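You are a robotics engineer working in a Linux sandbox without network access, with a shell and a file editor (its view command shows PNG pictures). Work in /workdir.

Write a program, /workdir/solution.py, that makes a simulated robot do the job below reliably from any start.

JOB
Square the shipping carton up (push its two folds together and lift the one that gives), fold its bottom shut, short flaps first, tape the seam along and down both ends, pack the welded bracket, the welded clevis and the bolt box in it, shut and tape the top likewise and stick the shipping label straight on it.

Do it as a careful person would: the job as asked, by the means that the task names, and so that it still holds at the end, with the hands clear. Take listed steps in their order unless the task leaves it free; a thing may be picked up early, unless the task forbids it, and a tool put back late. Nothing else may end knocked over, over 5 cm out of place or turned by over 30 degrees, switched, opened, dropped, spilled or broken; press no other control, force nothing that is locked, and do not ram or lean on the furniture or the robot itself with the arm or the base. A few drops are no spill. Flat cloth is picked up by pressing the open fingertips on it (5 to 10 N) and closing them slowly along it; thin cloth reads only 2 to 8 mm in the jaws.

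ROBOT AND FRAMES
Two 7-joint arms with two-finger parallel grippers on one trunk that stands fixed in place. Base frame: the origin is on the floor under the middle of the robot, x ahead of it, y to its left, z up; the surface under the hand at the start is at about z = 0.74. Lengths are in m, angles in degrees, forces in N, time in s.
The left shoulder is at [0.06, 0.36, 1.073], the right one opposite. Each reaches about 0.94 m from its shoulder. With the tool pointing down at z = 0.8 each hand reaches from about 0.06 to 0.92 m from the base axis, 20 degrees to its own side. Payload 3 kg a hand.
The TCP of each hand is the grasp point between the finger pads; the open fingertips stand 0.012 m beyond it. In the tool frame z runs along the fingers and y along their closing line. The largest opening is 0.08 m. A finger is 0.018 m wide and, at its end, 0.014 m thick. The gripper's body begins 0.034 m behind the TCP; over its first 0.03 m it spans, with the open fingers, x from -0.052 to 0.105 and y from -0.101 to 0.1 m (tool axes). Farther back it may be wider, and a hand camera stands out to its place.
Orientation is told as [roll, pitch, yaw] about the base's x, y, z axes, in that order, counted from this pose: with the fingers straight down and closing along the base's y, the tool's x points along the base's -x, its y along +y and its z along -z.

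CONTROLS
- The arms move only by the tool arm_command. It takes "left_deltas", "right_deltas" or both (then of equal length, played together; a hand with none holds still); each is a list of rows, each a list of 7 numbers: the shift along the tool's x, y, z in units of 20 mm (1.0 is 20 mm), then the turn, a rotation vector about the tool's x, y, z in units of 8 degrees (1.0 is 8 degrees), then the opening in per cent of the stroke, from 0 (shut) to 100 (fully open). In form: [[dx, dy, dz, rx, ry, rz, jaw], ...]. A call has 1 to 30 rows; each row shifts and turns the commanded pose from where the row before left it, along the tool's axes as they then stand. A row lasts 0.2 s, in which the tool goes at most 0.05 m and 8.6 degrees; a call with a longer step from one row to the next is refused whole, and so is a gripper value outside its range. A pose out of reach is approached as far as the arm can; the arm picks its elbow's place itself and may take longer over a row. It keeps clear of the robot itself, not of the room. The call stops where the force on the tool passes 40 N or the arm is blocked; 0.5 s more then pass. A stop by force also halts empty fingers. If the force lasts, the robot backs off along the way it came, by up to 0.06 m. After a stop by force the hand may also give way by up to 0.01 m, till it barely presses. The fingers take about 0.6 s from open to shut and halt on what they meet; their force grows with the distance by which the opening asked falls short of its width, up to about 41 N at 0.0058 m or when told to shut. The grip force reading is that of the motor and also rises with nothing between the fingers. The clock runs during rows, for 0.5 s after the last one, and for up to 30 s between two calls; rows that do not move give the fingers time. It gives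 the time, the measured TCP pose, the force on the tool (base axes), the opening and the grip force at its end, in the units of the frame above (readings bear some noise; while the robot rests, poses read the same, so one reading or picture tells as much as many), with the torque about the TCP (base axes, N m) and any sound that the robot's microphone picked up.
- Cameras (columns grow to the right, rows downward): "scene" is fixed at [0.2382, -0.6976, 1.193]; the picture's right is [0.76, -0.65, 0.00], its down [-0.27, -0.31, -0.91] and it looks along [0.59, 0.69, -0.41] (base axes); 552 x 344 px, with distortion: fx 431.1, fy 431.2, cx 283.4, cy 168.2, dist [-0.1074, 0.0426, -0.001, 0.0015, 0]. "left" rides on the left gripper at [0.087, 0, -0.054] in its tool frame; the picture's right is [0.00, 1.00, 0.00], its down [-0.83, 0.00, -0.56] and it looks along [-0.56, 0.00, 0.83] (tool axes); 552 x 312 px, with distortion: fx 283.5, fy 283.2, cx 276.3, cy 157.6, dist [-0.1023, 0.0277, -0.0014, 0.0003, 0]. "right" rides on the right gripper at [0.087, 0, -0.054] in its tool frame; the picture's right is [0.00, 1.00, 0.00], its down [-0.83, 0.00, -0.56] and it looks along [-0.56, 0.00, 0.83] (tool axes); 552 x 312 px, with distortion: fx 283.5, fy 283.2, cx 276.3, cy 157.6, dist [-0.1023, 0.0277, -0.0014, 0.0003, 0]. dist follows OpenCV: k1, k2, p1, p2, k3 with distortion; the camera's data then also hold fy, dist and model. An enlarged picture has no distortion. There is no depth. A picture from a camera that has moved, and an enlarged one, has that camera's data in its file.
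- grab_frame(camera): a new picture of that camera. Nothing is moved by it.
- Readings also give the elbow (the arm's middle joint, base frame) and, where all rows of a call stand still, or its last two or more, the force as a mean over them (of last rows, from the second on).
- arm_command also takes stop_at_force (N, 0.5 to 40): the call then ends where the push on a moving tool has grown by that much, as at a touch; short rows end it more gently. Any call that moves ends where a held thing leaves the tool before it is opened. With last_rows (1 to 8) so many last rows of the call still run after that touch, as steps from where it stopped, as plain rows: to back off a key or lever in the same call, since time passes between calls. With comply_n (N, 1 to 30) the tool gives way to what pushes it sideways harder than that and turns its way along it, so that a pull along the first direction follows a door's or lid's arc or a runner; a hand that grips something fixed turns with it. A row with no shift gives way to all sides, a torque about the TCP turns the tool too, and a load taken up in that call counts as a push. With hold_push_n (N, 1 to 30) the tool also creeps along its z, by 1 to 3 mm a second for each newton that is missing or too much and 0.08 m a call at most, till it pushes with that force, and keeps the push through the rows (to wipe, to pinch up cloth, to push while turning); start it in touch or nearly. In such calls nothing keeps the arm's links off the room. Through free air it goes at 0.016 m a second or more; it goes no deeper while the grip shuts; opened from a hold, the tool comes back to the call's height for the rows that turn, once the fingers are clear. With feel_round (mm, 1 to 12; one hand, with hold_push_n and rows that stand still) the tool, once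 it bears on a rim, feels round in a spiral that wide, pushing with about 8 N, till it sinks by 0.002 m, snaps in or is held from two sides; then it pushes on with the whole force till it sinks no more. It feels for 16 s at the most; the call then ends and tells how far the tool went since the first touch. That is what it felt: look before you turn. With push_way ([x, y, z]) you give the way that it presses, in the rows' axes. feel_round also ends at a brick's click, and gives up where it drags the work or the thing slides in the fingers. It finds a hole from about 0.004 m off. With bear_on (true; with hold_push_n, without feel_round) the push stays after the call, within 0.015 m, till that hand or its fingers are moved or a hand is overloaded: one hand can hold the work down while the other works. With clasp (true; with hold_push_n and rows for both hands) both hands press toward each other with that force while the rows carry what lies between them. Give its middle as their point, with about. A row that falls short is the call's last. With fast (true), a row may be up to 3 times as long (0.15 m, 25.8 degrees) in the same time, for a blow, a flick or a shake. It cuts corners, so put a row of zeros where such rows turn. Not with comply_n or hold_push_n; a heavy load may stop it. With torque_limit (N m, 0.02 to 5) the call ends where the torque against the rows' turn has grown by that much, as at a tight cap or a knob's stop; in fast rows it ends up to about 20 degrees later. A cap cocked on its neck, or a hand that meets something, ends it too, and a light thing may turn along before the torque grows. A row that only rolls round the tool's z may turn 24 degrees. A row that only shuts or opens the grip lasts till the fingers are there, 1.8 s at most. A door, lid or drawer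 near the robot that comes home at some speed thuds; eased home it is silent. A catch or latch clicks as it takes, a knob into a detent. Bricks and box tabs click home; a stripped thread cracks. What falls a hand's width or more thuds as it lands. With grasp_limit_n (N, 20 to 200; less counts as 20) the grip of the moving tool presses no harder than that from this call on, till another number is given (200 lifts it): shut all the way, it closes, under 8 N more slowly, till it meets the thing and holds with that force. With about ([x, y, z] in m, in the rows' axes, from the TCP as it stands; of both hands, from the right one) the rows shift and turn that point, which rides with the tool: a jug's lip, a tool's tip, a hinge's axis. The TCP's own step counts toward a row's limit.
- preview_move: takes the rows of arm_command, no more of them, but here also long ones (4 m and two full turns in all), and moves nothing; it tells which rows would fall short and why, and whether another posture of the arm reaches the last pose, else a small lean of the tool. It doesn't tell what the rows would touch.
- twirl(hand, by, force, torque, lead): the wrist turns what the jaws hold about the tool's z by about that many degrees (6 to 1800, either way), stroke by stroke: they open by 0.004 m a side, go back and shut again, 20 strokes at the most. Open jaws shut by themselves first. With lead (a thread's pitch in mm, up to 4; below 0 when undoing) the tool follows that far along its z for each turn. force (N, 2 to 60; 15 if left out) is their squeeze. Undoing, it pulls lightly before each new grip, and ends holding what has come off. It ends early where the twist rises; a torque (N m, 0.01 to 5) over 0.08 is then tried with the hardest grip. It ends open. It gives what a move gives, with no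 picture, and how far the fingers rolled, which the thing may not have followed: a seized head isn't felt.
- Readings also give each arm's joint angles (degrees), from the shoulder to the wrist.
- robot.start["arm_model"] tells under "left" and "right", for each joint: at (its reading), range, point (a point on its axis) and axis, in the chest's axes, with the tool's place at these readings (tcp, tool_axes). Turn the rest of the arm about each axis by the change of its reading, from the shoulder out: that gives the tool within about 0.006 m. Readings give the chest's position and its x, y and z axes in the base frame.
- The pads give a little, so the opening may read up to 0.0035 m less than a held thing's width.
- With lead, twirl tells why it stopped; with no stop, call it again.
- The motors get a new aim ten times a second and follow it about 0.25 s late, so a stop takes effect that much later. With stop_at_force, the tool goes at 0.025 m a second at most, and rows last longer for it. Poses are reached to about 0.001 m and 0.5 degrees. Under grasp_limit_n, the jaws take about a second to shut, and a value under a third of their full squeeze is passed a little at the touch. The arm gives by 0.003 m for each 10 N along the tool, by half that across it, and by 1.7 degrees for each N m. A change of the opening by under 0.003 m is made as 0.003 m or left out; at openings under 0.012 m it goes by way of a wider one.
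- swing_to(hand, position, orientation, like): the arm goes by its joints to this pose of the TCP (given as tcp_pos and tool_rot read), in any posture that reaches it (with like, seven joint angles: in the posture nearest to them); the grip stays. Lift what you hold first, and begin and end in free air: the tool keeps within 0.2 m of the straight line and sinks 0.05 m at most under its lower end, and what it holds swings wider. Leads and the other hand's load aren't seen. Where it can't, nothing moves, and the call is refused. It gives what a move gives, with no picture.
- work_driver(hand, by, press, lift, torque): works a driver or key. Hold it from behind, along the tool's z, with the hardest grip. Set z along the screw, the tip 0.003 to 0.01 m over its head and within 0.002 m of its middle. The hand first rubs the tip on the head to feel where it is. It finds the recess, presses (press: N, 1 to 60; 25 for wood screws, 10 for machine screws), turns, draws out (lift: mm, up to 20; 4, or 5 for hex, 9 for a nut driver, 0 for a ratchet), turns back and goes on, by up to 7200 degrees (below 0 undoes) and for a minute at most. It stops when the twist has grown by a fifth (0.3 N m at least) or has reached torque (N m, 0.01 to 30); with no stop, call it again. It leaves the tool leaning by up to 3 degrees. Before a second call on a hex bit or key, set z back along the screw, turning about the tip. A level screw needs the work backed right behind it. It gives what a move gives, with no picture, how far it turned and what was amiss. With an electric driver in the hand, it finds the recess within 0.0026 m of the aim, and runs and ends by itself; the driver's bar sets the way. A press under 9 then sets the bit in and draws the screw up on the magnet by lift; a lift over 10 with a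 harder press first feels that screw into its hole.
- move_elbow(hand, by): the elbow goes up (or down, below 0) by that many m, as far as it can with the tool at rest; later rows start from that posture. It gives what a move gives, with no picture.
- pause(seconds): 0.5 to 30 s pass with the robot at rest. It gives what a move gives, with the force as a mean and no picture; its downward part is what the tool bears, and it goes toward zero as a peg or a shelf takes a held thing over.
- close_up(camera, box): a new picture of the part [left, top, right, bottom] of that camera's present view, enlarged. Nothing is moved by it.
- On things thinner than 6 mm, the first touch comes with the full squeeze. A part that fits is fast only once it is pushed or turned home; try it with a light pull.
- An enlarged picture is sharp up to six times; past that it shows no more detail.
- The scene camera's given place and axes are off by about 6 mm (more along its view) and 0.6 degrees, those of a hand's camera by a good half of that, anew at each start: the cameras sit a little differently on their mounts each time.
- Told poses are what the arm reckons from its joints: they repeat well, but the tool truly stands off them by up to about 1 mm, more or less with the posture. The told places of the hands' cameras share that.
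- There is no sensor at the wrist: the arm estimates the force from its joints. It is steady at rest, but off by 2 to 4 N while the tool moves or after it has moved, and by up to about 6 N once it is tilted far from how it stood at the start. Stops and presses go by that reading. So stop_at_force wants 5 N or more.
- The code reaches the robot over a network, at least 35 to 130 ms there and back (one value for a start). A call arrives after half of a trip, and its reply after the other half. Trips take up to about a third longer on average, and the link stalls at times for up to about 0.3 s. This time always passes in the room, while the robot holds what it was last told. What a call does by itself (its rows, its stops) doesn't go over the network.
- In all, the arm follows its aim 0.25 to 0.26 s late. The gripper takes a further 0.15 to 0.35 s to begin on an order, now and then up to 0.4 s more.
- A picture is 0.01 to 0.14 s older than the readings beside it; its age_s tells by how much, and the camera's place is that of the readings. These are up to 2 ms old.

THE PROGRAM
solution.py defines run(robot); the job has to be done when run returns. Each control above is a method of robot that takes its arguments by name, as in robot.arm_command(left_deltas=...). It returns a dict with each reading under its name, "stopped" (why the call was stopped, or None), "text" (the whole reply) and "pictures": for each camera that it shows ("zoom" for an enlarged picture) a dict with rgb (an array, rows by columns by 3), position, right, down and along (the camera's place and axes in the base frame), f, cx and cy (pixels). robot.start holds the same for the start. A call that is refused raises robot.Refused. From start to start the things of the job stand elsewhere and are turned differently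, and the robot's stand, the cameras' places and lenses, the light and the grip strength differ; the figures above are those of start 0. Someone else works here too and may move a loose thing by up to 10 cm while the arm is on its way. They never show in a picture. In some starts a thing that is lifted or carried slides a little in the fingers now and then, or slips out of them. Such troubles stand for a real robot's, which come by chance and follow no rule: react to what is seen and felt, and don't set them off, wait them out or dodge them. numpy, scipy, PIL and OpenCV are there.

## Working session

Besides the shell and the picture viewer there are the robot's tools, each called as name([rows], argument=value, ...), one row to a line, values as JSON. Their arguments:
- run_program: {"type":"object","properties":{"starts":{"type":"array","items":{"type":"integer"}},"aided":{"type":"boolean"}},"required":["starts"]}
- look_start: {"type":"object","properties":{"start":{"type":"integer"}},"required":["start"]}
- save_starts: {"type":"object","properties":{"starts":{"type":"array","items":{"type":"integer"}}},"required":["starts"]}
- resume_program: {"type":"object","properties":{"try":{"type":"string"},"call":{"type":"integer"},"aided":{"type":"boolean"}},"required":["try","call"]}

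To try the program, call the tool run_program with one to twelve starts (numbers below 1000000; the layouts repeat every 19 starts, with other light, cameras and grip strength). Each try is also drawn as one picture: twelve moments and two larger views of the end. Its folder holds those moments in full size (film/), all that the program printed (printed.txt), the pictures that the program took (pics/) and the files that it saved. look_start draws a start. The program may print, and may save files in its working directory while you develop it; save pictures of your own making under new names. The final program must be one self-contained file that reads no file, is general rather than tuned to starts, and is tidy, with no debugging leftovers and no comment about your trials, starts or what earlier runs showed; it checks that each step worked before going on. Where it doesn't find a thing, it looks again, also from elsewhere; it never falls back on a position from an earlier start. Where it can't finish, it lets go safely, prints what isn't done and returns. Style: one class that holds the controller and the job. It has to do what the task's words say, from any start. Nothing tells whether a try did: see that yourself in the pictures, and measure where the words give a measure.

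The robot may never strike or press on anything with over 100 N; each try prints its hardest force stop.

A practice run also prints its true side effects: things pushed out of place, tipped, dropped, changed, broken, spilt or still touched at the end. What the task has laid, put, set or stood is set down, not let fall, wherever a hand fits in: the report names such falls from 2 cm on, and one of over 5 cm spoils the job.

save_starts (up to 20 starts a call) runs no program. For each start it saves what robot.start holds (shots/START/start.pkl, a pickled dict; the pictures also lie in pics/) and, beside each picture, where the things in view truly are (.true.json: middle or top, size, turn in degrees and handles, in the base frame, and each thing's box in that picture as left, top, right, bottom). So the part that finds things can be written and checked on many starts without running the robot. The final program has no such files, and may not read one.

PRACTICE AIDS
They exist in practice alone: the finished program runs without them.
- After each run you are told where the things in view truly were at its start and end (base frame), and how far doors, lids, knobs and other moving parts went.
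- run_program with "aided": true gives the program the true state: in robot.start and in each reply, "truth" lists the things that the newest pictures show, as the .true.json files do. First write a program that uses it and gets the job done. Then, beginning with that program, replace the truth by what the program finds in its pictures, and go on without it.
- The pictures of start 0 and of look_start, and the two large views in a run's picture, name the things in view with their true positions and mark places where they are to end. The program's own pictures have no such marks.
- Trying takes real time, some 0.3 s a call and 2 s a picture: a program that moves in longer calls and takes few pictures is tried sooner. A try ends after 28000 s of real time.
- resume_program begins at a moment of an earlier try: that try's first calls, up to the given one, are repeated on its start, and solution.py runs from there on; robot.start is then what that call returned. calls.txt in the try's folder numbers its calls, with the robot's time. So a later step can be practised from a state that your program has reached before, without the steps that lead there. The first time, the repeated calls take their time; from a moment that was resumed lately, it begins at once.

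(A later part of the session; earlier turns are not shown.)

```bash
cd /workdir; ls runs/112_start316 | head -20; cat runs/112_start316/log.txt | cut -c1-220 | tail -120
```

```text
calls.txt
film
film.png
log.txt
pics
printed.txt
shots.pkl
solution.py
state0.pkl
state1.pkl
state2.pkl
state3.pkl
  >> spot gun [   0.8509   -0.557  -137.1621] match 0.93 truth ([0.85, -0.557, 0.769], -137.0, 0)
#206 393 drag_gun/travel R 834,-587,883 F1,-1,3 w40.1 q-33,53,21,76,0,34,-43
#207 397 mend/drag_gun R 833,-587,809 F2,-1,5 w40.1 q-32,61,20,73,0,29,-45 !! stopped in row 2 (right hand): the force on the tool changed by as much as was asked; the commanded pose now lies on the row's line, as far al
#208 398 drag_gun/press R 833,-587,809 F1,-1,7 w40.1 q-32,61,20,73,0,29,-45
#209 400 mend/drag_gun R 833,-588,809 F3,0,7 w40.1 q-32,61,20,73,0,29,-45
#210 401 mend/drag_gun R 832,-589,866 F1,-1,2 w40.1 q-33,54,20,76,1,33,-44
#211 404 look/travel R 676,-725,1113 F2,-1,2 w40.1 q-46,32,20,69,-6,80,-75
#212 pic40 right
  >> spot gun [   0.8514   -0.5577 -137.1345] match 0.93 truth ([0.85, -0.558, 0.769], -137.0, 0)
#213 407 drag_gun/travel R 834,-589,882 F2,-1,3 w40.1 q-33,53,20,75,1,35,-44
#214 411 mend/drag_gun R 834,-588,809 F0,-1,2 w40.1 q-32,61,19,72,1,30,-45 !! stopped in row 2 (right hand): the force on the tool changed by as much as was asked; the commanded pose now lies on the row's line, as far al
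#215 412 drag_gun/press R 834,-589,809 F-1,-0,6 w40.1 q-32,61,20,72,1,30,-45
#216 412 drag_gun/press R 834,-589,809 F-1,-0,7 w40.1 q-32,61,20,72,1,30,-45
#217 415 mend/drag_gun R 834,-588,809 F2,-1,7 w39.8 q-32,61,20,73,1,29,-46
#218 416 mend/drag_gun R 832,-588,866 F1,0,2 w40.1 q-33,54,20,76,1,33,-44
#219 419 look/travel R 676,-725,1113 F-0,0,2 w40.1 q-46,32,20,69,-5,79,-75
#220 pic41 right
  >> spot gun [   0.8504   -0.5579 -137.1283] match 0.93 truth ([0.85, -0.558, 0.769], -137.0, 0)
#221 422 drag_gun/travel R 833,-589,882 F0,-1,2 w40.1 q-33,53,20,76,1,34,-44
#222 426 mend/drag_gun R 833,-588,809 F1,-1,4 w40.1 q-32,61,20,73,1,30,-46 !! stopped in row 2 (right hand): the force on the tool changed by as much as was asked; the commanded pose now lies on the row's line, as far al
#223 427 drag_gun/press R 833,-588,809 F0,-1,6 w40.1 q-32,61,20,73,1,30,-46
#224 427 drag_gun/press R 833,-588,809 F-1,-0,8 w40.1 q-32,61,20,73,1,30,-46
#225 430 mend/drag_gun R 833,-588,809 F1,1,8 w40.1 q-32,61,20,73,1,30,-46
#226 431 mend/drag_gun R 832,-589,866 F0,-1,3 w40.1 q-33,54,20,76,1,33,-45
#227 434 look/travel R 675,-725,1112 F1,-1,2 w40.1 q-46,32,20,70,-5,79,-75
#228 pic42 right
  >> spot gun [   0.851    -0.558  -137.2006] match 0.93 truth ([0.85, -0.558, 0.769], -137.0, 0)
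#229 437 drag_gun/travel R 833,-589,882 F1,-2,2 w40.1 q-33,53,20,76,2,34,-44
#230 441 mend/drag_gun R 833,-589,809 F2,-0,3 w40.1 q-32,61,19,73,1,30,-46 !! stopped in row 2 (right hand): the force on the tool changed by as much as was asked; the commanded pose now lies on the row's line, as far al
#231 442 drag_gun/press R 834,-589,809 F1,0,6 w40.1 q-32,61,19,73,1,30,-46
#232 442 drag_gun/press R 834,-589,809 F0,0,7 w40.1 q-32,61,19,73,1,30,-46
#233 445 mend/drag_gun R 833,-589,809 F3,-1,7 w39.8 q-32,61,20,73,1,29,-46
#234 446 mend/drag_gun R 832,-589,865 F2,-1,3 w40.1 q-33,54,20,76,2,33,-45
#235 449 look/travel R 676,-724,1113 F0,-1,2 w40.1 q-45,31,19,70,-5,79,-75
#236 pic43 right
  >> spot gun [   0.8513   -0.558  -137.2488] match 0.93 truth ([0.85, -0.558, 0.769], -137.0, 0)
#237 452 drag_gun/travel R 834,-589,883 F0,-0,2 w40.1 q-32,53,18,76,4,34,-45
#238 456 mend/drag_gun R 834,-589,809 F1,-2,4 w40.1 q-31,61,18,72,4,30,-47 !! stopped in row 2 (right hand): the force on the tool changed by as much as was asked; the commanded pose now lies on the row's line, as far al
#239 456 drag_gun/press R 834,-589,809 F0,-2,7 w39.8 q-31,61,18,72,4,30,-47
#240 457 drag_gun/press R 834,-589,809 F-0,-1,8 w39.8 q-31,61,18,72,4,30,-47
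#241 460 mend/drag_gun R 833,-589,809 F4,-1,8 w40.1 q-31,60,18,73,4,29,-47
#242 461 mend/drag_gun R 832,-588,866 F1,-0,3 w40.1 q-32,54,18,76,4,33,-46
#243 464 look/travel R 675,-724,1113 F-1,-0,2 w40.1 q-44,31,17,70,-4,78,-76
#244 pic44 right
  >> spot gun [   0.8511   -0.5584 -137.3345] match 0.93 truth ([0.85, -0.558, 0.769], -137.0, 0)
#245 466 drag_gun/travel R 833,-588,882 F2,-1,2 w40.1 q-31,52,17,76,6,34,-46
#246 470 mend/drag_gun R 833,-590,809 F1,0,3 w40.1 q-30,60,17,73,5,30,-48 !! stopped in row 2 (right hand): the force on the tool changed by as much as was asked; the commanded pose now lies on the row's line, as far alo
#247 471 drag_gun/press R 833,-590,809 F0,0,6 w40.1 q-30,60,17,73,5,30,-48
#248 472 drag_gun/press R 833,-590,809 F-1,1,8 w40.3 q-30,60,17,73,5,30,-48
#249 474 mend/drag_gun R 833,-588,809 F2,-1,8 w39.8 q-30,60,17,73,5,29,-48
#250 475 mend/drag_gun R 832,-588,865 F1,-1,2 w40.1 q-30,54,17,76,6,33,-47
#251 478 look/travel R 676,-723,1114 F-0,0,3 w40.1 q-43,31,15,70,-3,79,-76
#252 pic45 right
  >> spot gun [   0.8512   -0.5578 -137.2222] match 0.93 truth ([0.85, -0.558, 0.769], -137.0, 0)
#253 481 drag_gun/travel R 834,-587,883 F1,-1,2 w40.1 q-30,52,16,76,7,34,-47
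#254 485 mend/drag_gun R 834,-588,809 F0,-1,2 w40.1 q-29,60,16,73,6,30,-48 !! stopped in row 2 (right hand): the force on the tool changed by as much as was asked; the commanded pose now lies on the row's line, as far al
#255 486 drag_gun/press R 834,-588,809 F-1,-1,6 w40.1 q-29,60,16,72,6,30,-48
#256 487 drag_gun/press R 834,-588,809 F-2,-0,8 w40.3 q-29,60,16,72,6,30,-48
#257 489 mend/drag_gun R 834,-588,809 F2,-1,7 w40.1 q-29,60,16,73,7,29,-49
#258 490 mend/drag_gun R 832,-588,864 F2,-1,2 w40.1 q-30,54,16,76,7,33,-48
#259 493 look/travel R 676,-724,1113 F0,-2,3 w40.1 q-42,31,14,70,-2,79,-77
#260 pic46 right
  >> spot gun [   0.8516   -0.5582 -137.355 ] match 0.93 truth ([0.85, -0.558, 0.769], -138.0, 0)
  !! LET GO ent call last):
  File "solution.py", line 377, in repeat
    action()
    ~~~~~~^^
  File "solution.py", line 1342, in tape_once
    self.restore_gun()
    ~~~~~~~~~~~~~~~~^^
  File "solution.py", line 1222, in restore_gun
    self.repeat(mend, restored, 12)
    ~~~~~~~~~~~^^^^^^^^^^^^^^^^^^^^
  File "solution.py", line 383, in repeat
    raise RuntimeError(reason)
RuntimeError: it has no effect

#261 494 let_go/let_go
#262 496 let_go/grip L 500,500,1069 F1,-0,-0 w76.3 q-15,-15,-3,135,-1,59,-17
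#263 497 let_go/grip R 676,-725,1113 F0,-2,3 w60.0 q-42,31,14,70,-2,78,-77
#264 498 let_go/let_go L 500,500,1089 F1,2,-1 w76.3 q-15,-16,-3,133,-1,62,-17
#265 498 let_go/let_go L 500,500,1089 F1,2,-1 w76.3 q-15,-16,-3,133,-1,62,-17
#266 499 let_go/let_go R 675,-726,1132 F1,-1,3 w60.0 q-42,31,14,67,-2,82,-77
#267 500 let_go/let_go R 675,-726,1132 F0,-1,3 w60.0 q-42,31,14,67,-2,82,-77
#268 501 rest/travel L 500,500,1070 F2,1,1 w76.3 q-15,-15,-3,135,-1,59,-17
#269 504 rest/travel R 499,-500,1070 F-1,-2,1 w60.0 q-35,-15,17,135,5,60,-22
#270 506 let_go/rest R 500,-500,1069 F-1,-0,2 w60.0 q7,-16,-23,135,-7,60,-12
#271 510 look/travel L 623,-91,1133 F1,0,1 w76.3 q20,28,23,76,-4,70,-39 R 689,-460,1133 F-0,-1,3 w60.0 q8,18,-24,86,17,83,-118
#272 pic47 left
#273 pic48 right
#274 513 look/travel L 524,-142,1134 F0,-0,0 w76.3 q30,17,20,91,-7,62,7 R 737,-501,1127 F-0,-1,2 w60.0 q-5,38,-20,56,26,100,-130
#275 pic49 left
#276 pic50 right
#277 517 look/travel L 691,-25,1124 F1,0,0 w76.3 q9,33,26,70,5,72,-69 R 578,-445,1133 F0,1,2 w60.0 q13,-8,-25,119,8,66,-79
#278 pic51 left
#279 pic52 right
Traceback (most recent call last):
  File "solution.py", line 1595, in run
    try: exp(job, px, cfg)
         ~~~^^^^^^^^^^^^^^
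  File "solution.py", line 1635, in exp
    steps[i][1]()
    ~~~~~~~~~~~^^
  File "solution.py", line 1357, in tape
    self.repeat(self.tape_once, self.taped, 6)
    ~~~~~~~~~~~^^^^^^^^^^^^^^^^^^^^^^^^^^^^^^^
  File "solution.py", line 381, in repeat
    if done():
       ~~~~^^
  File "solution.py", line 1602, in wrapped
    r = f(*a, **k)
  File "solution.py", line 1320, in taped
    self.find_standing((90, 90), (90, 35))
    ~~~~~~~~~~~~~~~~~~^^^^^^^^^^^^^^^^^^^^
  File "solution.py", line 1602, in wrapped
    r = f(*a, **k)
  File "solution.py", line 724, in find_standing
    raise RuntimeError("the upright carton can't be made out")
RuntimeError: the upright carton can't be made out
```

```bash
cd /workdir; grep -n "" runs/112_start316/log.txt | cut -c1-250 | sed -n '/#128 /,/#190 /p' | cut -d: -f2-
```

```text
#128 237 fold_bottom/hold_longs R 667,-323,1032 F0,0,5 w48.0 q-11,15,2,111,57,69,-121
==== step 3 tape the bottom after call 128 {'carton': [0.673, -0.27, -8.097, 86.772], 'gun': [0.795, -0.605, 10.212], 'feeder': [0.873, -0.01, -0.008], 'bracket': [0.628, 0.105, 19.492], 'clevis': [0.718, 0.169, 43.784], 'bolt box': [0.63, 0.279,
#129 240 look/travel R 704,-454,1133 F0,0,1 w48.0 q-8,20,-4,82,12,82,-114
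#130 pic24 right
#131 241 look/travel R 729,-516,1124 F0,-1,3 w48.0 q-16,34,-3,62,18,95,-122
#132 pic25 right
  >> find_standing ((90, 90),) [ 0.6631 -0.2765 -3.0365 87.1452] [90.     99.6413 93.4403 92.7653] match 0.80
     truth [0.654, -0.356, 0.866] -4.0 90 {'left bottom': 90.0, 'back bottom': 90.3, 'front bottom': 90.3, 'left wall': 87.7, 'back wall': 92.3, 'right bottom': 90.0, 'left top': 0.0, 'back top': -0.4, 'right wall': 87.7, 'front top': 4.7}
#133 245 look/travel R 774,-623,942 F-0,-0,0 w48.0 q-6,45,-16,74,-2,58,-106
#134 pic26 right
  >> spot gun [ 0.7952 -0.6051 10.0197] match 0.74 truth ([0.794, -0.606, 0.769], 10.0, 0)
#135 249 grip_handle/travel R 756,-630,829 F1,-0,1 w79.9 q-11,48,-12,90,36,31,-58
#136 252 take_gun/grip_handle R 756,-629,770 F1,-0,4 w79.9 q-12,55,-11,86,40,28,-60
#137 254 grip_handle/grip R 755,-630,770 F1,-2,4 w22.1g30 q-12,55,-11,86,40,28,-60
#138 255 tape_once/take_gun R 755,-629,798 F2,-1,-3 w21.8g30 q-11,51,-12,88,38,30,-59
#139 261 tape_once/draw_tape R 818,-285,1059 F0,-1,5 w0.0g23 q-6,46,-4,67,74,87,61 !! stopped in row 25 (right hand): the held thing left the tool; the commanded pose is now the measured one
  !! LET GO ^^^^^^^^^^^^^^^^^^^^^^^^^^^^^^^^^^
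  File "solution.py", line 262, in go
    return self.move({side: poses}, **options)
           ~~~~~~~~~^^^^^^^^^^^^^^^^^^^^^^^^^^
  File "solution.py", line 256, in move
    raise RuntimeError(self.state["stopped"] or "a pose is out of reach")
RuntimeError: stopped in row 25 (right hand): the held thing left the tool; the commanded pose is now the measured one

#140 262 let_go/let_go
#141 264 let_go/grip L 602,-263,942 F1,1,6 w56.2 q55,48,-7,74,-0,33,14
#142 265 let_go/grip R 818,-285,1059 F0,-0,5 w19.9 q-6,46,-4,68,74,87,61
#143 266 let_go/let_go L 595,-257,952 F3,-1,0 w56.6 q55,45,-8,78,-1,32,14
#144 267 let_go/let_go L 596,-257,1025 F-0,-1,-0 w56.4 q55,40,-7,75,-1,40,13
#145 268 let_go/let_go R 816,-304,1065 F-0,-1,6 w19.9 q-8,46,-4,66,73,89,61
#146 269 let_go/let_go R 816,-304,1065 F-0,-1,6 w19.9 q-8,46,-4,66,73,89,61
#147 274 rest/travel L 500,500,1068 F1,-1,0 w56.4 q25,-19,-40,134,-14,61,-7
#148 275 let_go/rest L 500,500,1070 F1,0,-0 w56.4 q-17,-14,-1,135,0,60,-18
#149 279 rest/travel R 500,-500,1070 F0,-3,2 w19.9 q-0,-15,-16,135,-5,60,-14
#150 283 look/travel L 630,-93,1130 F2,0,-1 w56.4 q19,30,25,73,-5,72,-39 R 697,-461,1133 F-0,-0,2 w19.9 q1,19,-16,84,15,82,-117
#151 pic27 left
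#152 pic28 right
  >> find_standing ((90, 90), (90, 35)) [ 0.6564 -0.275  -9.0611 86.9896] [89.6767 52.3881 88.8926 53.8939] match 0.81
     truth [0.641, -0.351, 0.866] -9.0 90 {'back bottom': 52.9, 'front bottom': 52.9, 'left bottom': 88.7, 'right bottom': 88.7, 'back wall': 92.3, 'right wall': 87.7, 'left wall': 87.7, 'back top': 1.9, 'front top': 1.1, 'left top': 0.0}
#153 285 look/travel L 624,-91,1135 F1,0,-1 w56.4 q18,28,25,76,-5,70,-39 R 689,-459,1134 F0,-1,2 w19.9 q1,17,-16,86,15,82,-117
#154 pic29 left
#155 pic30 right
#156 290 rest/travel L 501,501,1069 F1,-0,-1 w56.4 q-15,-14,-2,135,-1,59,-17
#157 293 look/travel R 749,-290,1004 F-1,0,2 w19.9 q10,29,-5,88,3,63,-167
#158 pic31 right
#159 298 look/travel R 564,-260,1005 F-1,-1,2 w19.9 q26,-1,-14,130,-0,51,20
#160 pic32 right
  >> taped () False
#161 302 look/travel R 798,-358,1091 F1,-1,0 w19.9 q12,39,-13,61,-6,82,-88
#162 pic33 right
  >> spot gun [   0.9601   -0.1519 -142.366 ] match 0.88 truth None
#163 304 look/travel R 801,-350,1112 F-0,-1,2 w19.9 q7,35,-12,64,13,78,-60
#164 pic34 right
  >> spot gun [   0.9601   -0.152  -142.2199] match 0.91 truth ([0.959, -0.153, 0.769], -143.0, 0)
#165 310 drag_gun/travel R 932,-180,883 F3,-0,2 w40.1 q27,70,-30,59,-26,6,-117
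#166 314 mend/drag_gun R 933,-181,808 F2,-1,2 w40.1 q25,82,-31,48,-26,7,-113 !! stopped in row 2 (right hand): the force on the tool changed by as much as was asked; the commanded pose now lies on the row's line, as far along as the tool got
#167 314 drag_gun/press R 933,-180,808 F2,-0,6 w40.1 q25,82,-32,48,-26,7,-113
#168 315 drag_gun/press R 933,-180,808 F2,-0,7 w40.1 q25,82,-32,48,-26,7,-112
#169 322 mend/drag_gun R 876,-474,808 F3,1,10 w40.3 q9,72,-36,74,-38,-24,-113 !! heard: thud
#170 324 mend/drag_gun R 825,-586,808 F2,3,10 w40.6 q-3,69,-32,79,-41,-33,-121
#171 326 mend/drag_gun R 824,-589,864 F2,-1,2 w40.1 q-6,60,-27,84,-48,-29,-121
#172 331 look/travel R 672,-720,1112 F0,-2,2 w40.1 q-51,31,26,72,-8,78,-71
#173 pic35 right
  >> spot gun [   0.8531   -0.5518 -137.0813] match 0.92 truth ([0.853, -0.551, 0.769], -137.0, 0)
#174 334 drag_gun/travel R 835,-582,882 F0,-1,3 w40.1 q-35,54,23,76,-3,34,-42
#175 338 mend/drag_gun R 834,-582,809 F2,-0,3 w40.1 q-33,61,22,73,-3,29,-43 !! stopped in row 2 (right hand): the force on the tool changed by as much as was asked; the commanded pose now lies on the row's line, as far along as the tool got
#176 339 drag_gun/press R 834,-582,809 F2,0,6 w40.1 q-33,61,22,73,-3,29,-43
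#177 340 drag_gun/press R 834,-582,809 F1,0,8 w40.1 q-34,61,22,73,-3,29,-43
#178 342 mend/drag_gun R 834,-587,809 F3,3,8 w40.1 q-34,62,22,73,-3,29,-43
#179 343 mend/drag_gun R 832,-589,865 F1,-1,2 w40.1 q-35,55,23,76,-2,33,-42
#180 346 look/travel R 676,-724,1113 F-0,-1,2 w40.1 q-48,32,23,70,-7,79,-74
#181 pic36 right
  >> spot gun [   0.8535   -0.5542 -137.3158] match 0.93 truth ([0.853, -0.555, 0.769], -137.0, 0)
#182 349 drag_gun/travel R 836,-584,882 F1,-1,2 w40.1 q-34,54,22,75,-2,34,-42
#183 353 mend/drag_gun R 836,-586,809 F1,-1,4 w40.1 q-33,62,21,72,-2,30,-44 !! stopped in row 2 (right hand): the force on the tool changed by as much as was asked; the commanded pose now lies on the row's line, as far along as the tool got
#184 354 drag_gun/press R 836,-585,809 F2,-1,7 w40.1 q-33,62,21,72,-2,29,-44
#185 354 drag_gun/press R 836,-585,809 F-1,-0,9 w39.8 q-33,62,21,72,-2,29,-44
#186 357 mend/drag_gun R 833,-587,809 F3,1,9 w40.1 q-34,61,22,73,-2,29,-44
#187 358 mend/drag_gun R 832,-588,865 F2,-2,3 w40.1 q-34,55,22,76,-2,33,-43
#188 361 look/travel R 676,-723,1113 F-0,-1,1 w40.1 q-47,32,22,70,-6,79,-74
#189 pic37 right
  >> spot gun [   0.851    -0.5546 -137.0356] match 0.93 truth ([0.85, -0.556, 0.769], -137.0, 0)
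#190 364 drag_gun/travel R 833,-585,882 F1,-0,1 w40.1 q-34,53,22,76,-1,34,-42
```

View /workdir/runs/112_start316/film.png

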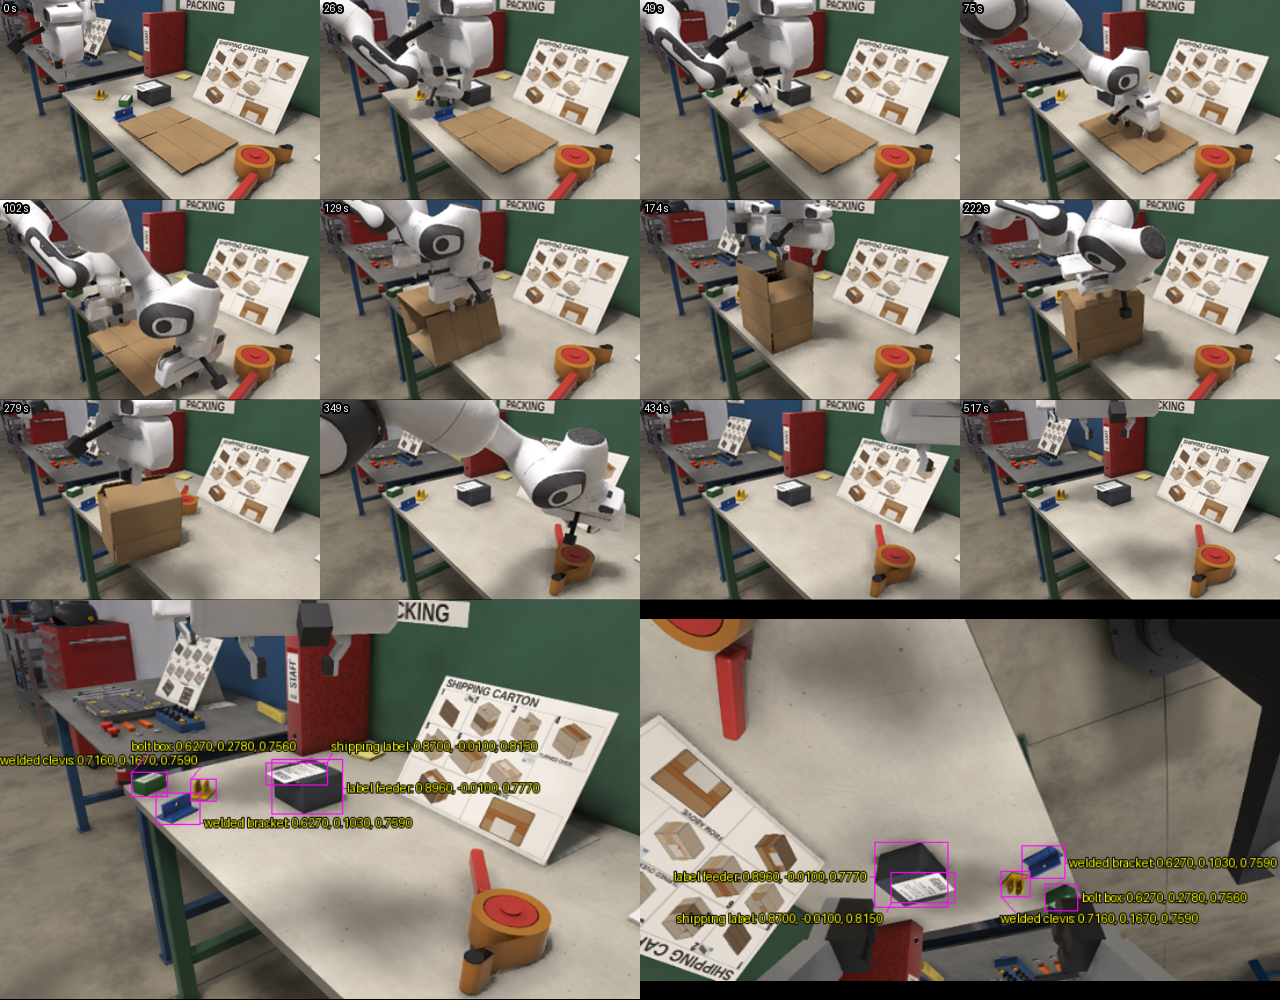

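```bash
cd /workdir; cat src/f_job.py 2>/dev/null || ls src
```

```text
    # ------------------------------------------------------------------ squaring the carton up

    def work_spot(self):
        """Where the upright carton is worked on: in reach of both hands, and midway between the feeder and the gun."""
        return np.array([max(0.67, self.front_edge + 0.09), np.clip(self.midway, -0.27, -0.18), -8.0])

    def flat_spot(self):
        return np.array([self.front_edge + 0.075, max(self.midway - 0.005, -0.32), -90.0])

    def lay_out(self):
        """Draws the flat carton straight before the robot, where both hands reach its folds."""
        goal = self.flat_spot()
        self.clear_parts(goal[1] + 0.41)
        for _ in range(6):
            place = self.find_lying()
            miss = goal - place[:3]
            if np.all(np.abs(miss) < [0.009, 0.015, 7]):
                return
            # The card only turns with the fingertips while it slides, so a short way is given a bow.
            bow = np.array([0.0, np.clip(abs(miss[2]) * 0.003 - np.hypot(*miss[:2]) / 2, 0.0, 0.05)])
            poses = [(np.array([*(place[:2] + miss[:2] * 1.07 * share + bow * sin(180 * share)), TABLE + 0.018]),
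                      hand(place[2] + miss[2] * 1.15 * share + 270)) for share in np.linspace(0, 1, 12)]
            self.rest("left")
            self.jaw["right"] = 100
            self.travel({"right": raised(poses[0], 0.02)}, 0.9)
            self.go("right", poses[0], step=0.004)
            self.go("right", *poses[1:], step=0.01)
            self.shift("right", UP * 0.05, step=0.02)
        raise RuntimeError("the flat carton can't be drawn into reach")

    def open_tube(self):
        """Pushes the folds together, lifts the right one and takes it over the top, well past square."""
        x, y, heading, shear = self.places["carton"]
        along, shear = way(heading), max(shear, 2.0)
        fold = np.array([x, y, TABLE + 0.014]) - along * (LENGTH + WIDTH * cos(shear)) / 2 - way(heading + 90) * 0.008

        def poses(angle, squeeze):
            away = max(0.0, 0.041 - 0.058 * cos(angle) / sin(angle)) - squeeze * max(0.0, cos(angle))
            left = fold - along * (0.008 + away) if anchored else fold - along * 0.075 + UP * 0.18
            right = fold + along * (LENGTH + 0.0105) + (WIDTH - squeeze) * (along * cos(angle) + UP * sin(angle))
            return (left, hand(heading + 180, 6)), (right, hand(heading, 6))

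        anchored = True
        self.jaw = dict.fromkeys(SIGN, 55)
        self.travel({side: raised(pose, 0.05) for side, pose in zip(SIGN, poses(shear, -0.007))}, 0.98)
        if self.go_both(poses(shear, -0.007), stop_at_force=12):
            raise RuntimeError("a finger came down on the carton")
        self.go_both(poses(shear, 0.0), step=0.002)
        angle, squeeze = shear, 0.0
        schedule = [(2, 12), (2.5, 22), (5, 24), (10, 24), (15, 22), (20, 20), (27, 16), (34, 14),
                    *[(goal, 13) for goal in range(41, 98, 7)],
                    (103, 12), (111, 10), (120, 8), (130, 6), (137, 5), (110, 5), (95, 4)]
        for goal, force in schedule:
            if goal < shear:
                continue
            push = self.force("right") @ (along * cos(angle) + UP * sin(angle))
            harder = np.clip((force - push) / 2200, -0.006, 0.008)
            self.go_both(*[poses(angle + (goal - angle) * t, squeeze + harder * t) for t in (0.25, 0.5, 0.75, 1)])
            angle, squeeze = goal, squeeze + harder
            if angle == 34 and np.linalg.norm(self.pose("right")[0] - self.pose("left")[0]) > 0.377:
                self.go_both(*[poses(back, squeeze) for back in np.linspace(34, 2, 12)], poses(2, -0.007), step=0.01)
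                raise RuntimeError("the fold doesn't give")
            if angle == 97:
                anchored = False
                self.go("left", shifted(self.aim["left"], -along * 0.006), poses(angle, squeeze)[0], step=0.03)
        self.shift("right", along * 0.005 + UP * 0.03, step=0.005)

    def stand_up(self):
        """Clasps the lying tube by its ends and stands it on its top flaps; the hands stay clear of the feeder."""
        def hold(centre, gap, roll, azimuth=90):
            return clasp(centre, azimuth, gap, roll, 48)

        x, y, heading, _ = self.places["carton"]
        start = np.array([x, y, TABLE + 0.085]) - way(heading + 90) * 0.018
        ahead = self.front_edge + 0.105
        end = np.array([ahead, max(self.work_spot()[1], 0.26 - np.sqrt(0.765 ** 2 - (ahead - 0.08) ** 2)),
                        ON_FLAPS + 0.0175])
        high = [1, 1, 0] * end + UP * 0.925
        self.jaw = dict.fromkeys(SIGN, 55)
        self.travel(dict(zip(SIGN, hold(start + UP * 0.06, 0.144, -33, heading + 180))), 0.98)
        self.go_both(hold(start, 0.129, -33, heading + 180))
        self.go_both(hold(start, 0.108, -33, heading + 180), step=0.003)
        self.go_both(hold(start + UP * 0.09, 0.108, -33, heading + 180), hold(high, 0.108, -33), step=0.02)
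        self.go_both(*[hold(high, 0.108, roll) for roll in range(-27, 58, 6)])
        self.go_both(hold(end, 0.108, 57), step=0.01)
        self.level, self.places["carton"] = ON_FLAPS, np.array([ahead - 0.007, end[1], -90.0, 90.0])
        self.go_both(hold(end, 0.128, 57), step=0.005)
        self.go_both(hold(end + UP * 0.05, 0.134, 45), hold(end + UP * 0.14, 0.154, 0))

    def stands(self):
        """Whether the tube has come to stand; else notes where it lies."""
        if self.level:
            with suppress(RuntimeError):
                self.find_standing((0, 0))
                return True
        self.level = None
        self.find_lying()
        return False

    def square_up(self):
        self.lay_out()
        self.repeat(self.open_tube, lambda: self.find_lying()[3] > 70)
        self.repeat(self.stand_up, self.stands, 3)

    # ------------------------------------------------------------------ folding the flaps

    def on_short(self, sign, angle, gap, radius=0.052, y=0.0):
        return on_flap(self.at(sign * (LENGTH + BOARD) / 2, y, SHORT_HINGE - LONG_HINGE),
                       sign * way(self.heading), angle, radius, gap)

    def on_long(self, sign, angle, gap, radius, x=0.0):
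        return on_flap(self.at(x, sign * (WIDTH + BOARD) / 2), sign * way(self.heading + 90), angle, radius, gap)

    def push_long(self, sign, angle, gap=0.0):
        """The pose that pushes the left (+1) or right (-1) long flap to this angle."""
        rotation = hand(self.heading + 90 * sign, np.interp(angle, (-30, 0), (35, 52)))
        return touch(rotation, *self.on_long(sign, angle, gap, np.interp(angle, (0, 55), (0.069, 0.047))))

    def crease_both_shorts(self):
        """Folds both short flaps of the crosswise tube well over at once, so that they stay leaning in."""
        def poses(angle, gap=0.0):
            rotations = {sign: hand(self.heading + 22 - 90 * sign) for sign in (-1, 1)}
            return [touch(rotation, *self.on_short(sign, angle, gap),
                          -np.sign(sign * rotation[:, 1] @ way(self.heading)))
                    for sign, rotation in rotations.items()]

        self.jaw = dict.fromkeys(SIGN, 100)
        self.travel(dict(zip(SIGN, poses(0, 0.013))), 1.07)
        self.go_both(poses(0), step=0.01)
        self.go_both(*[poses(angle) for angle in range(5, 121, 5)])
        self.go_both(*[poses(angle, 0.003) for angle in range(111, 54, -8)])
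        self.go_both([raised(pose, 0.08) for pose in poses(55, 0.003)])

    def turn_carton(self):
        """Pinches the near long flap and slides the tube round to the work spot, its seam pointing away."""
        start, goal = self.places["carton"][:3], self.work_spot()
        arm = -way(start[2] + 90) * (WIDTH + BOARD) / 2
        steps = [start, (start[0], goal[1], start[2]),
                 *np.linspace((start[0], goal[1], start[2]), (start[0], *goal[1:]), 17), goal]
        poses = [(np.array([x, y, 0.972]) + turn(UP, heading - start[2]) @ arm, hand(heading))
                 for x, y, heading in steps]
        self.rest("left")
        self.jaw["right"] = 40
        self.travel({"right": raised(poses[0], 0.05)})
        self.go("right", poses[0], step=0.02)
        self.grip("right", 0)
        self.go("right", *poses[1:], step=0.01)
        self.places["carton"] = np.array([*goal, 90.0])
        self.grip("right", 60)
        self.shift("right", UP * 0.07)

    def tuck_longs(self, start):
        """Holds the short flaps down till the left long flap is over them, and then brings the right one over."""
        between = self.at(0, -0.046, -0.008), hand(self.heading - 90)
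        self.jaw = dict.fromkeys(SIGN, 100)
        self.travel({"left": raised(self.push_long(1, start, 0.03), 0.1), "right": raised(between, 0.14)})
        self.go_both((self.push_long(1, start, 0.01), raised(between, 0.07)), step=0.02)
        self.go("right", between, step=0.008)
        self.go("left", *[self.push_long(1, angle) for angle in np.arange(start, 65, 4)])
        self.go_both(*[(self.push_long(1, 64 + 4 * k), raised(between, 0.033 * k)) for k in (1, 2, 3, 4)])
        self.go("right", raised(self.push_long(-1, start, 0.03), 0.1), self.push_long(-1, start, 0.02),
                step=0.025, jaw=60)
        self.go("right", *[self.push_long(-1, angle) for angle in np.arange(start, 81, 4)], step=0.008)

    def catch_longs(self):
        """Brings both long flaps most of the way down again from where they have sprung back to."""
        self.jaw = {"left": 100, "right": 60}
        self.travel({side: self.push_long(sign, 12, 0.012) for side, sign in SIGN.items()})
        self.go_both(*[(self.push_long(1, angle), self.push_long(-1, angle)) for angle in range(12, 81, 4)])

    def hold_longs(self):
        """Presses the long flaps home and leaves the left hand holding both, at the near end of the seam."""
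        self.go_both(*[(self.push_long(1, angle), self.push_long(-1, angle)) for angle in (85, 89, 93)])
        self.press("right", self.push_long(-1, 93), 9)
        self.go("left", *[self.push_long(1, angle, 0.003) for angle in (80, 65, 50, 35, 18)])
        self.go("left", raised(self.push_long(1, 18, 0.01), 0.02), jaw=0)
        slanted = hand(self.heading + 150, 25)
        finger = np.sign(slanted[:, 1] @ way(self.heading + 90))
        self.go("left", *[touch(slanted, *self.on_long(1, angle, gap, 0.056, -0.07), finger, 0)
                          for angle, gap in [(18, 0.012), *((angle, 0) for angle in range(18, 89, 5))]])
        across = self.at(-0.075, 0, 0.002) - slanted @ [0.009, 0, 0.012], slanted
        self.go("left", raised(across, 0.001), jaw=45, step=0.005)
        self.press("left", across, 12)
        self.shift("right", [0, -0.02, 0.1], step=0.02)

    def in_place(self, *stands, sides=SIGN):
        """Whether the upright carton is found at the work spot."""
        self.find_standing(*stands, sides=sides)
        return np.all(np.abs(self.work_spot() - self.places["carton"][:3]) < [0.014, 0.03, 6])

    def fold_bottom(self):
        self.repeat(self.crease_both_shorts, lambda: self.find_standing((58, 0), (0, 0))[::2].min() > 40)
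        self.repeat(self.turn_carton, lambda: self.in_place((58, 0)))
        self.tuck_longs(0)
        self.hold_longs()

    def crease_each_short(self):
        """Folds the short flaps of the packed carton well over in turn, while the left hand holds its rim."""
        def pose(sign, angle, gap=0.0):
            return touch(hand(self.heading + 180),
                         *self.on_short(sign, angle, gap, np.interp(angle, (0, 50), (0.066, 0.052)), -0.025))

        rim = touch(hand(self.heading + 90, 45), self.at(0, 0.074, 0.002), UP)
        self.rest("left", "right")
        self.jaw = {"left": 5, "right": 60}
        self.travel({"left": raised(rim, 0.01)})
        self.go("left", raised(rim, -0.009), step=0.004)
        for sign in (-1, 1):
            self.travel({"right": pose(sign, 0, 0.012)}, 0.96)
            self.go("right", *[pose(sign, angle) for angle in range(0, 121, 5)])
            self.go("right", *[pose(sign, angle, 0.004) for angle in range(107, 54, -13)])
        self.go_both([raised(self.aim[side], 0.1) for side in SIGN])

    def raise_longs(self):
        """Brings the spread long flaps upright, from where they spring back only a little."""
        def poses(outward, gap=0.0):
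            if outward < 35:
                return [touch(hand(self.heading + 90 * sign, 35), *self.on_long(sign, -outward, gap, 0.066))
                        for sign in (1, -1)]
            rotations = {sign: hand(self.heading + 90 * sign, 35) for sign in (1, -1)}
            return [(self.on_long(sign, -outward, -BOARD / 2, FLAP)[0] + sign * way(self.heading + 90) * (gap - 0.001)
                     - rotation @ [-0.009, 0, 0.003], rotation) for sign, rotation in rotations.items()]

        self.jaw = dict.fromkeys(SIGN, 80)
        self.travel(dict(zip(SIGN, poses(78, 0.013))), 0.97, step=0.03)
        self.go_both(*[poses(outward) for outward in np.linspace(78, 0, 20)])
        self.go_both(*[poses(outward, outward / 4400) for outward in np.linspace(6, 35, 6)])
        self.go_both([raised(pose, 0.08) for pose in poses(35, 0.008)])

    def fold_top(self):
        self.repeat(self.crease_each_short, lambda: self.find_standing((60, -75), (0, -75))[::2].min() > 40)
        self.repeat(self.raise_longs, lambda: self.find_standing((60, -27), (60, -75))[1::2].min() > -42)
        self.tuck_longs(-32)
        self.hold_longs()

    # ------------------------------------------------------------------ taping

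    def gun_pose(self, x, h, pitch, normal=90, force=0.0, point=ROLLER, y=0.0):
        """The pose that puts a point of the gun at (x, h) over the seam and presses with force against the normal."""
        outward = np.array([cos(normal), sin(normal)])
        frame = np.array([[-sin(pitch), cos(pitch)], [cos(pitch), sin(pitch)]])
        lever = frame @ (point - [self.gun_slide, 0])
        across = np.array([-lever[1], lever[0]])
        give = force * (0.00042 * outward + 0.022 * across * (across @ outward))
        x, h = np.array([x, h]) - give - lever
        rotation = axes(UP * cos(pitch) - way(self.heading) * sin(pitch), way(self.heading + 90))
        return self.at(x, y, h + 0.0005), turn(rotation[:, 1], -GUN_LEAN) @ rotation

    def grip_handle(self, grasp):
        self.jaw["right"] = 100
        self.travel({"right": raised(grasp, 0.06)}, 0.92)
        if self.go("right", grasp, stop_at_force=12) or abs(self.grip("right", 0) - HANDLE) > 0.003:
            raise RuntimeError("the tape gun's handle isn't in the jaws")

    def take_gun(self):
        """Grips the gun by its handle and lifts it."""
        x, y, heading = self.places["gun"]
        grasp = np.array([x, y, TABLE]) + turn(UP, heading) @ GUN_GRIP, hand(heading + 180, GUN_LEAN)
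        self.grip_handle(grasp)
        self.carried, self.gun_home, self.gun_slide = ("right", "gun", grasp), self.places["gun"], 0.0
        self.shift("right", UP * 0.03, step=0.015)
< truncated lines 262-377 >
...se(h, force, twist):
            position, rotation = self.gun_pose(LENGTH / 2 + BOARD + ROLLER_RADIUS, h, 8, 0, force)
            return position, rotation @ turn(UP, twist)

        rolling = [pose(h, 10, np.interp(h, (-0.044, -0.038, 0.0), (2, 6, 13)))
                   for h in (-0.044, -0.041, *np.linspace(-0.038, 0, 8))]
        self.go("right", pose(-0.046, -2, 0), pose(-0.046, 6, 0), *rolling, pose(0, 4, 6), pose(0.002, -2, 0),
                step=0.006)
        self.gun_slide = 0.006

    def cut_tape(self):
        """Tips the gun till its blade bites, so high that the roller stays on the tape just laid."""
        for pitch, force in ((41, 8), (41, 12), (38, 10), (44, 14)):
            h = self.gun_sag() - 0.022
            self.go("right", self.gun_pose(-0.121, h, pitch, point=BLADE), step=0.006)
            self.go("right", self.gun_pose(-LENGTH / 2 - BOARD, h, pitch, 180, force, BLADE), step=0.003)
            if self.heard("snap"):
                return

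    def draw_tape(self):
        """Rolls the tape up the far end, along the seam and down the near end, and cuts it there."""
        gun = self.gun_pose
        self.go("right", *self.gun_route(), gun(0.14, -0.046, 5))
        self.go("right", gun(0.133, -0.046, 5), step=0.01)
        if self.state["right_gripper_force"] > 23.5:
            self.tape_end(1, 5)
        else:
            self.tape_far_end_twisting()
        self.go("right", gun(0.129, -0.002, 5), gun(0.129, 0.012, 5), gun(0.122, 0.021, 5), gun(0.106, 0.021, 5),
                step=0.006)
        self.go("right", gun(0.106, 0.014, 5), step=0.003)
        expected = self.aim["right"][0][2]
        depth = self.press("right", self.aim["right"], 5)
        slid = max(self.pose("right")[0][2] - expected, -self.gun_slide)
        self.gun_slide, top = self.gun_slide + slid, 0.014 - depth - slid
        self.go("right", gun(0, top, 5), step=0.008)
        hold = touch(hand(self.heading + 90, 45), *self.on_long(1, 90, 0, 0.027))
        self.shift("left", UP * 0.03, step=0.01)
        self.go("left", shifted(self.aim["left"], way(self.heading + 90) * 0.06), raised(hold, 0.03), jaw=100)
        self.go("left", raised(hold, -0.001), step=0.01)
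        self.press("left", hold, 18)
        self.go("right", gun(-0.106, top, 10), step=0.008)
        self.go("right", gun(-0.108, 0.02, 14), gun(-0.122, 0.022, 25), gun(-0.136, 0.014, 35), gun(-0.139, -0.002, 48),
                gun(-0.136, -0.008, 55), step=0.008)
        self.tape_end(-1, 60)
        self.cut_tape()
        self.go("right", gun(-0.14, -0.05, 42), gun(-0.145, 0.03, 25), step=0.015)

    def return_gun(self):
        home = shifted(self.carried[2], -way(self.gun_home[2]) * self.gun_slide)
        self.go("right", self.gun_pose(-0.03, 0.06, 15, y=-0.03), self.gun_pose(0.05, 0.05, 20, y=-0.17),
                self.beside_carton(), raised(home, 0.05))
        self.set_down(home)
        self.gun_home = None

    def taped(self):
        """Whether tape shows all along the seam and down both ends."""
        self.find_standing((90, 90), (90, 35))
        views = self.view_standing(0, SIGN)
        self.rest("left")
        for sign in (1, -1):
            views += self.look(right=(self.at(sign * 0.085, 0), self.heading + 90 - 90 * sign, CAMERA_TILT, 0.17))
        track = [(x, BOARD, UP) for x in np.linspace(-0.095, 0.095, 14)]
        track += [(sign * (LENGTH / 2 + BOARD), h, sign * way(self.heading))
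                  for sign in (1, -1) for h in (-0.016, -0.03, -0.044)]
        for x, h, outward in track:
            points = np.array([self.at(x, y, h) for y in (-0.04, -0.012, 0.012, 0.04)])
            sheen = 0.3 * (h < 0)  # Tape is redder than card; on the ends, which few views show, its glare counts too.
            across = [self.sample(view, view["tint"][..., 0] + sheen * np.log(view["light"]), points)
                      for view in views if (view["origin"] - points[0]) @ outward > 0.02]
            if not any(values @ [-1, 1, 1, -1] > 0.11 for values in across):
                return False
        return True

    def holds_flaps(self):
        return np.linalg.norm(self.aim["left"][0] - self.at(-0.075, 0)) < 0.05

    def tape_once(self):
        if not (self.holds_flaps() and self.in_place((90, 90), sides=["right"])):
            self.restore_gun()
            if not self.in_place((87, 35), (90, 90)):
                self.repeat(self.slide_home, lambda: self.in_place((87, 35), (90, 90)), 3)
            self.catch_longs()
            self.hold_longs()
            self.find_standing((90, 90), sides=["right"])
        self.find("gun", "right")
        if not self.holds_flaps() or self.flaps.min() < 72:
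            raise RuntimeError("the flaps have sprung up")
        self.take_gun()
        self.draw_tape()
        self.return_gun()
        self.shift("left", UP * 0.08)

    def tape(self):
        self.repeat(self.tape_once, self.taped, 6)
        with suppress(RuntimeError):
            self.restore_gun()

    # ------------------------------------------------------------------ packing

    def astride(self):
        return [(self.at(0, 0.22 * sign, 0.12), hand(180 + 55 * sign)) for sign in SIGN.values()]

    def clasp_walls(self, centre):
        """Comes down on both sides of the upright carton and clasps its long walls."""
        def hold(height, gap):
            return clasp(centre + UP * height, self.heading + 90, gap, 0, -60)

        self.rest("left", "right")
        self.jaw = dict.fromkeys(SIGN, 60)
        self.travel(dict(zip(SIGN, self.astride())))
        self.go_both(hold(0.15, 0.14), hold(0, 0.095))
        self.go_both(hold(0, 0.072), step=0.003)

    def unclasp(self, level):
        """Lets go of the carton at the work spot."""
        self.level, self.places["carton"] = level, np.array([*self.work_spot(), 90.0])
        for aside, up, step in ((0.028, 0, 0.005), (0.03, 0.15, 0.045)):
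            self.go_both([shifted(self.aim[side], way(self.heading + 90) * aside * sign + UP * up)
                          for side, sign in SIGN.items()], step=step)

    def slide_home(self):
        """Clasps a carton that has been pushed aside and slides it back to the work spot."""
        x, y, heading = self.work_spot()
        self.clasp_walls(self.at(0, 0, -0.02))
        self.go_both(clasp(np.array([x, y, self.at(0, 0, -0.018)[2]]), heading + 90, 0.072, 0, -60), step=0.008)
        self.unclasp(self.level)
        self.go_both(self.astride())

    def flip(self):
        """Clasps the carton by its long walls and turns it end over end onto its taped bottom."""
        goal = self.work_spot()
        start = self.at(0.02, 0) * [1, 1, 0] + UP * 0.845
        high, end = (np.array([*goal[:2], height]) - way(goal[2]) * 0.02 for height in (0.945, 0.827))

        def hold(centre, roll, heading=goal[2]):
            return clasp(centre, heading + 90, 0.072, -roll, np.interp(roll, (0, 90, 120, 180), (-60, -80, -90, -135)))

        self.clasp_walls(start)
        self.go_both(hold(start + UP * 0.05, 0, self.heading), hold(high, 0), step=0.02)
        self.go_both(*[hold(high, roll) for roll in range(5, 181, 5)])
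        self.go_both(hold(end + UP * 0.02, 180), step=0.015)
        self.go_both(hold(end - UP * 0.004, 180), step=0.003, stop_at_force=6)
        self.unclasp(ON_BOTTOM)

    def spread(self):
        """Bends both long flaps far out, so that a hand can come down on the rim."""
        def poses(outward, gap=0.0):
            contacts = {sign: self.on_long(sign, -outward, -BOARD - gap, 0.058, -0.022) for sign in (1, -1)}
            return [touch(hand(self.heading + 90 * sign, 22), point, -normal)
                    for sign, (point, normal) in contacts.items()]

        self.jaw = dict.fromkeys(SIGN, 80)
        self.travel(dict(zip(SIGN, poses(0, 0.012))), 0.98, step=0.03)
        self.go_both(*[poses(outward) for outward in range(0, 146, 5)])
        self.go_both(*[poses(outward) for outward in range(138, 84, -7)])
        self.go_both([raised(pose, 0.08) for pose in poses(89)])

    def put_in(self, name):
        """Brings a part into the right hand's reach, takes it and lowers it into its corner of the carton."""
        for _ in range(4):
            self.find(name, "left" if self.places[name][1] > 0.15 else "right")
            if self.best_grasp("right", name, self.places[name], True) is None:
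                self.relay(name, self.places["carton"][1] + 0.28)
                continue
            self.rest("left")
            if self.pick("right", name, True) is not None:
                break
        else:
            raise RuntimeError(f"the {name} can't be brought into reach")
        x, y, azimuth, hang = CORNERS[name]
        width = self.state["right_width"]
        pose = self.at(x, np.sign(y) * min(abs(y), 0.047 - width / 2), -0.036), hand(self.heading + azimuth)
        beside, over = self.at(x / 2, 0.19, hang + 0.042), self.at(x, 0.04, hang + 0.02)
        self.travel({"right": (beside, pose[1])}, beside[2], step=0.035)
        self.go("right", (over, pose[1]), *[raised(pose, height) for height in (0.04, 0.02, 0.013, 0.008, 0.004, 0)])
        self.carried = None
        self.grip("right", min(100, (width + 0.01) / 0.0008))
        self.shift("right", UP * 0.17, step=0.03)

    def packed(self, name):
        """Whether the part shows on the carton's floor."""
        self.find_standing((0, -75))
        self.rest("left")
        view, = self.look(right=(self.at(0, 0, -0.08), self.heading + 180, 8, 0.32))
        inside = self.paint(view, placed([block((-0.1, 0.1), (-0.06, 0.06), (0, 0.04))], self.places["carton"]))
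        return bool(self.blobs(self.colour(view, name) * inside))

    def turn_over(self):
        self.flip()
        self.find_standing((0, 0))
        self.repeat(self.spread, lambda: self.find_standing((0, -75), (0, 0))[1::2].max() < -60, 3)

    def pack(self):
        for name in PARTS:
            self.repeat(lambda: self.put_in(name), lambda: self.packed(name), 7)
            del self.places[name]

    # ------------------------------------------------------------------ labelling

    def take_label(self):
        """Pinches the label's free end and peels it off the feeder."""
        x, y, heading = self.find("feeder", "left")
        grasp = pinch(np.array([x, y, TABLE + LABEL_HEIGHT + 0.003]) - way(heading) * PANEL / 2, heading, 36, 0.022)
        self.jaw["left"] = 90
        self.travel({"left": shifted(grasp, -way(heading) * 0.07 + UP * 0.06)})
        self.go("left", shifted(grasp, -way(heading) * 0.05), step=0.02)
        if self.go("left", grasp, stop_at_force=9):
            raise RuntimeError("a finger met the feeder")
        self.grip("left", 0)
        self.go("left", *[shifted(grasp, -way(heading) * back + UP * up)
                          for back, up in ((0.005, 0.02), (0.015, 0.05), (0.03, 0.12))],
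                step=0.01)

    def has_label(self):
        """Whether the label is felt between the fingers or, since it is so thin, is at least gone from the feeder."""
        if self.state["left_width"] > 0.00015:
            return self.state["left_width"] < 0.002
        x, y, heading = self.places["feeder"]
        view, = self.look(left=((x, y, TABLE + 0.07), 180 + heading, 35, 0.25))
        patches, = placed([block((0.0, 0.02, 0.04), (-0.03, -0.02, 0.02, 0.03), [LABEL_HEIGHT])], self.places["feeder"])
        return np.nanmean(self.sample(view, self.colour(view, "label"), patches)) < 0.25

    def lay_label(self):
        """Lays the label along the seam, far end first; the right hand pins that end while the left one lets go."""
        def pose(slope):
            hinge = self.at(1.5 * PANEL, 0, 0.002) + 2 * PANEL * (UP * sin(slope) - way(self.heading) * cos(slope))
            return pinch(hinge, self.heading, np.interp(slope, (0, 50), (55, 33)), 0.024)

        pin = touch(hand(self.heading - 75, 45), self.at(0.036, -0.02, 0.002), UP)
        beside = shifted(pin, UP * 0.04 - way(self.heading + 90) * 0.1)
        self.jaw = dict.fromkeys(SIGN, 0)
        self.travel({"right": beside}, 0.98)
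        self.go("left", raised(pose(50), 0.06))
        self.go("left", raised(pose(50), 0.01), step=0.02)
        self.go("left", *[pose(slope) for slope in range(50, -1, -5)], step=0.005)
        self.go("right", raised(pin, 0.012), step=0.02)
        idle = self.force("right")[2]
        self.go("right", raised(pin, -0.002), step=0.004)
        self.press("right", self.aim["right"], idle + 10)
        self.grip("left", 12)
        self.shift("left", -0.036 * self.aim["left"][1][:, 2], step=0.004)
        self.shift("left", [-0.03, 0, 0.06])
        self.go("right", raised(pin, 0.02), beside, step=0.02)
        self.rest("left")

    def rub_label(self):
        self.jaw["right"] = 50
        for panel in (1, 0, -1):
            middle = np.array([*self.places["label"][:2], self.at(0, 0, 0.002)[2]]) + way(self.heading) * panel * PANEL
            pad = touch(hand(self.heading + 180), middle, UP)
            self.travel({"right": raised(pad, 0.006)}, 0.88, step=0.02)
            self.go("right", raised(pad, -0.005), step=0.002)
        self.shift("right", UP * 0.05, step=0.02)

    def labelled(self):
        """Whether the label shows on the carton's top; notes its place."""
        views = self.look(right=(self.at(0, 0), self.heading + 180, 10, 0.24))
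        guesses = [(*self.at(x, y)[:2], self.heading + turned)
                   for x in (0, -0.03, 0.03) for y in (0, -0.02, 0.02) for turned in (0, -20, 20)]
        top = self.at(0, 0, 0.002)[2]
        self.places["label"], match = self.search(views, "label", lambda place: placed(SHAPES["label"], place, top),
                                                  guesses, (0.03, 0.03, 10))
        return match > 0.6

    def label(self):
        self.rest("right")
        self.repeat(self.take_label, self.has_label)
        self.repeat(self.lay_label, self.labelled, 3)
        self.rub_label()
        if not self.labelled() or abs(self.places["label"][2] - self.heading) > 5:
            raise RuntimeError("the label doesn't sit straight")

    def steps(self):
        return [("look round", self.survey), ("square the carton up", self.square_up),
                ("fold the bottom shut", self.fold_bottom), ("tape the bottom", self.tape),
                ("turn the carton over", self.turn_over), ("pack the parts", self.pack),
                ("fold the top shut", self.fold_top), ("tape the top", self.tape), ("stick the label on", self.label)]

    def work(self):
        steps = self.steps()
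        for index, (_, step) in enumerate(steps):
            try:
                step()
            except Exception as trouble:
                print(f"Stopped, since {trouble}. Not done: " + ", ".join(name for name, _ in steps[index:]))
                self.let_go()
                return
        self.rest("left", "right")


def run(robot):
    Packer(robot).work()
```

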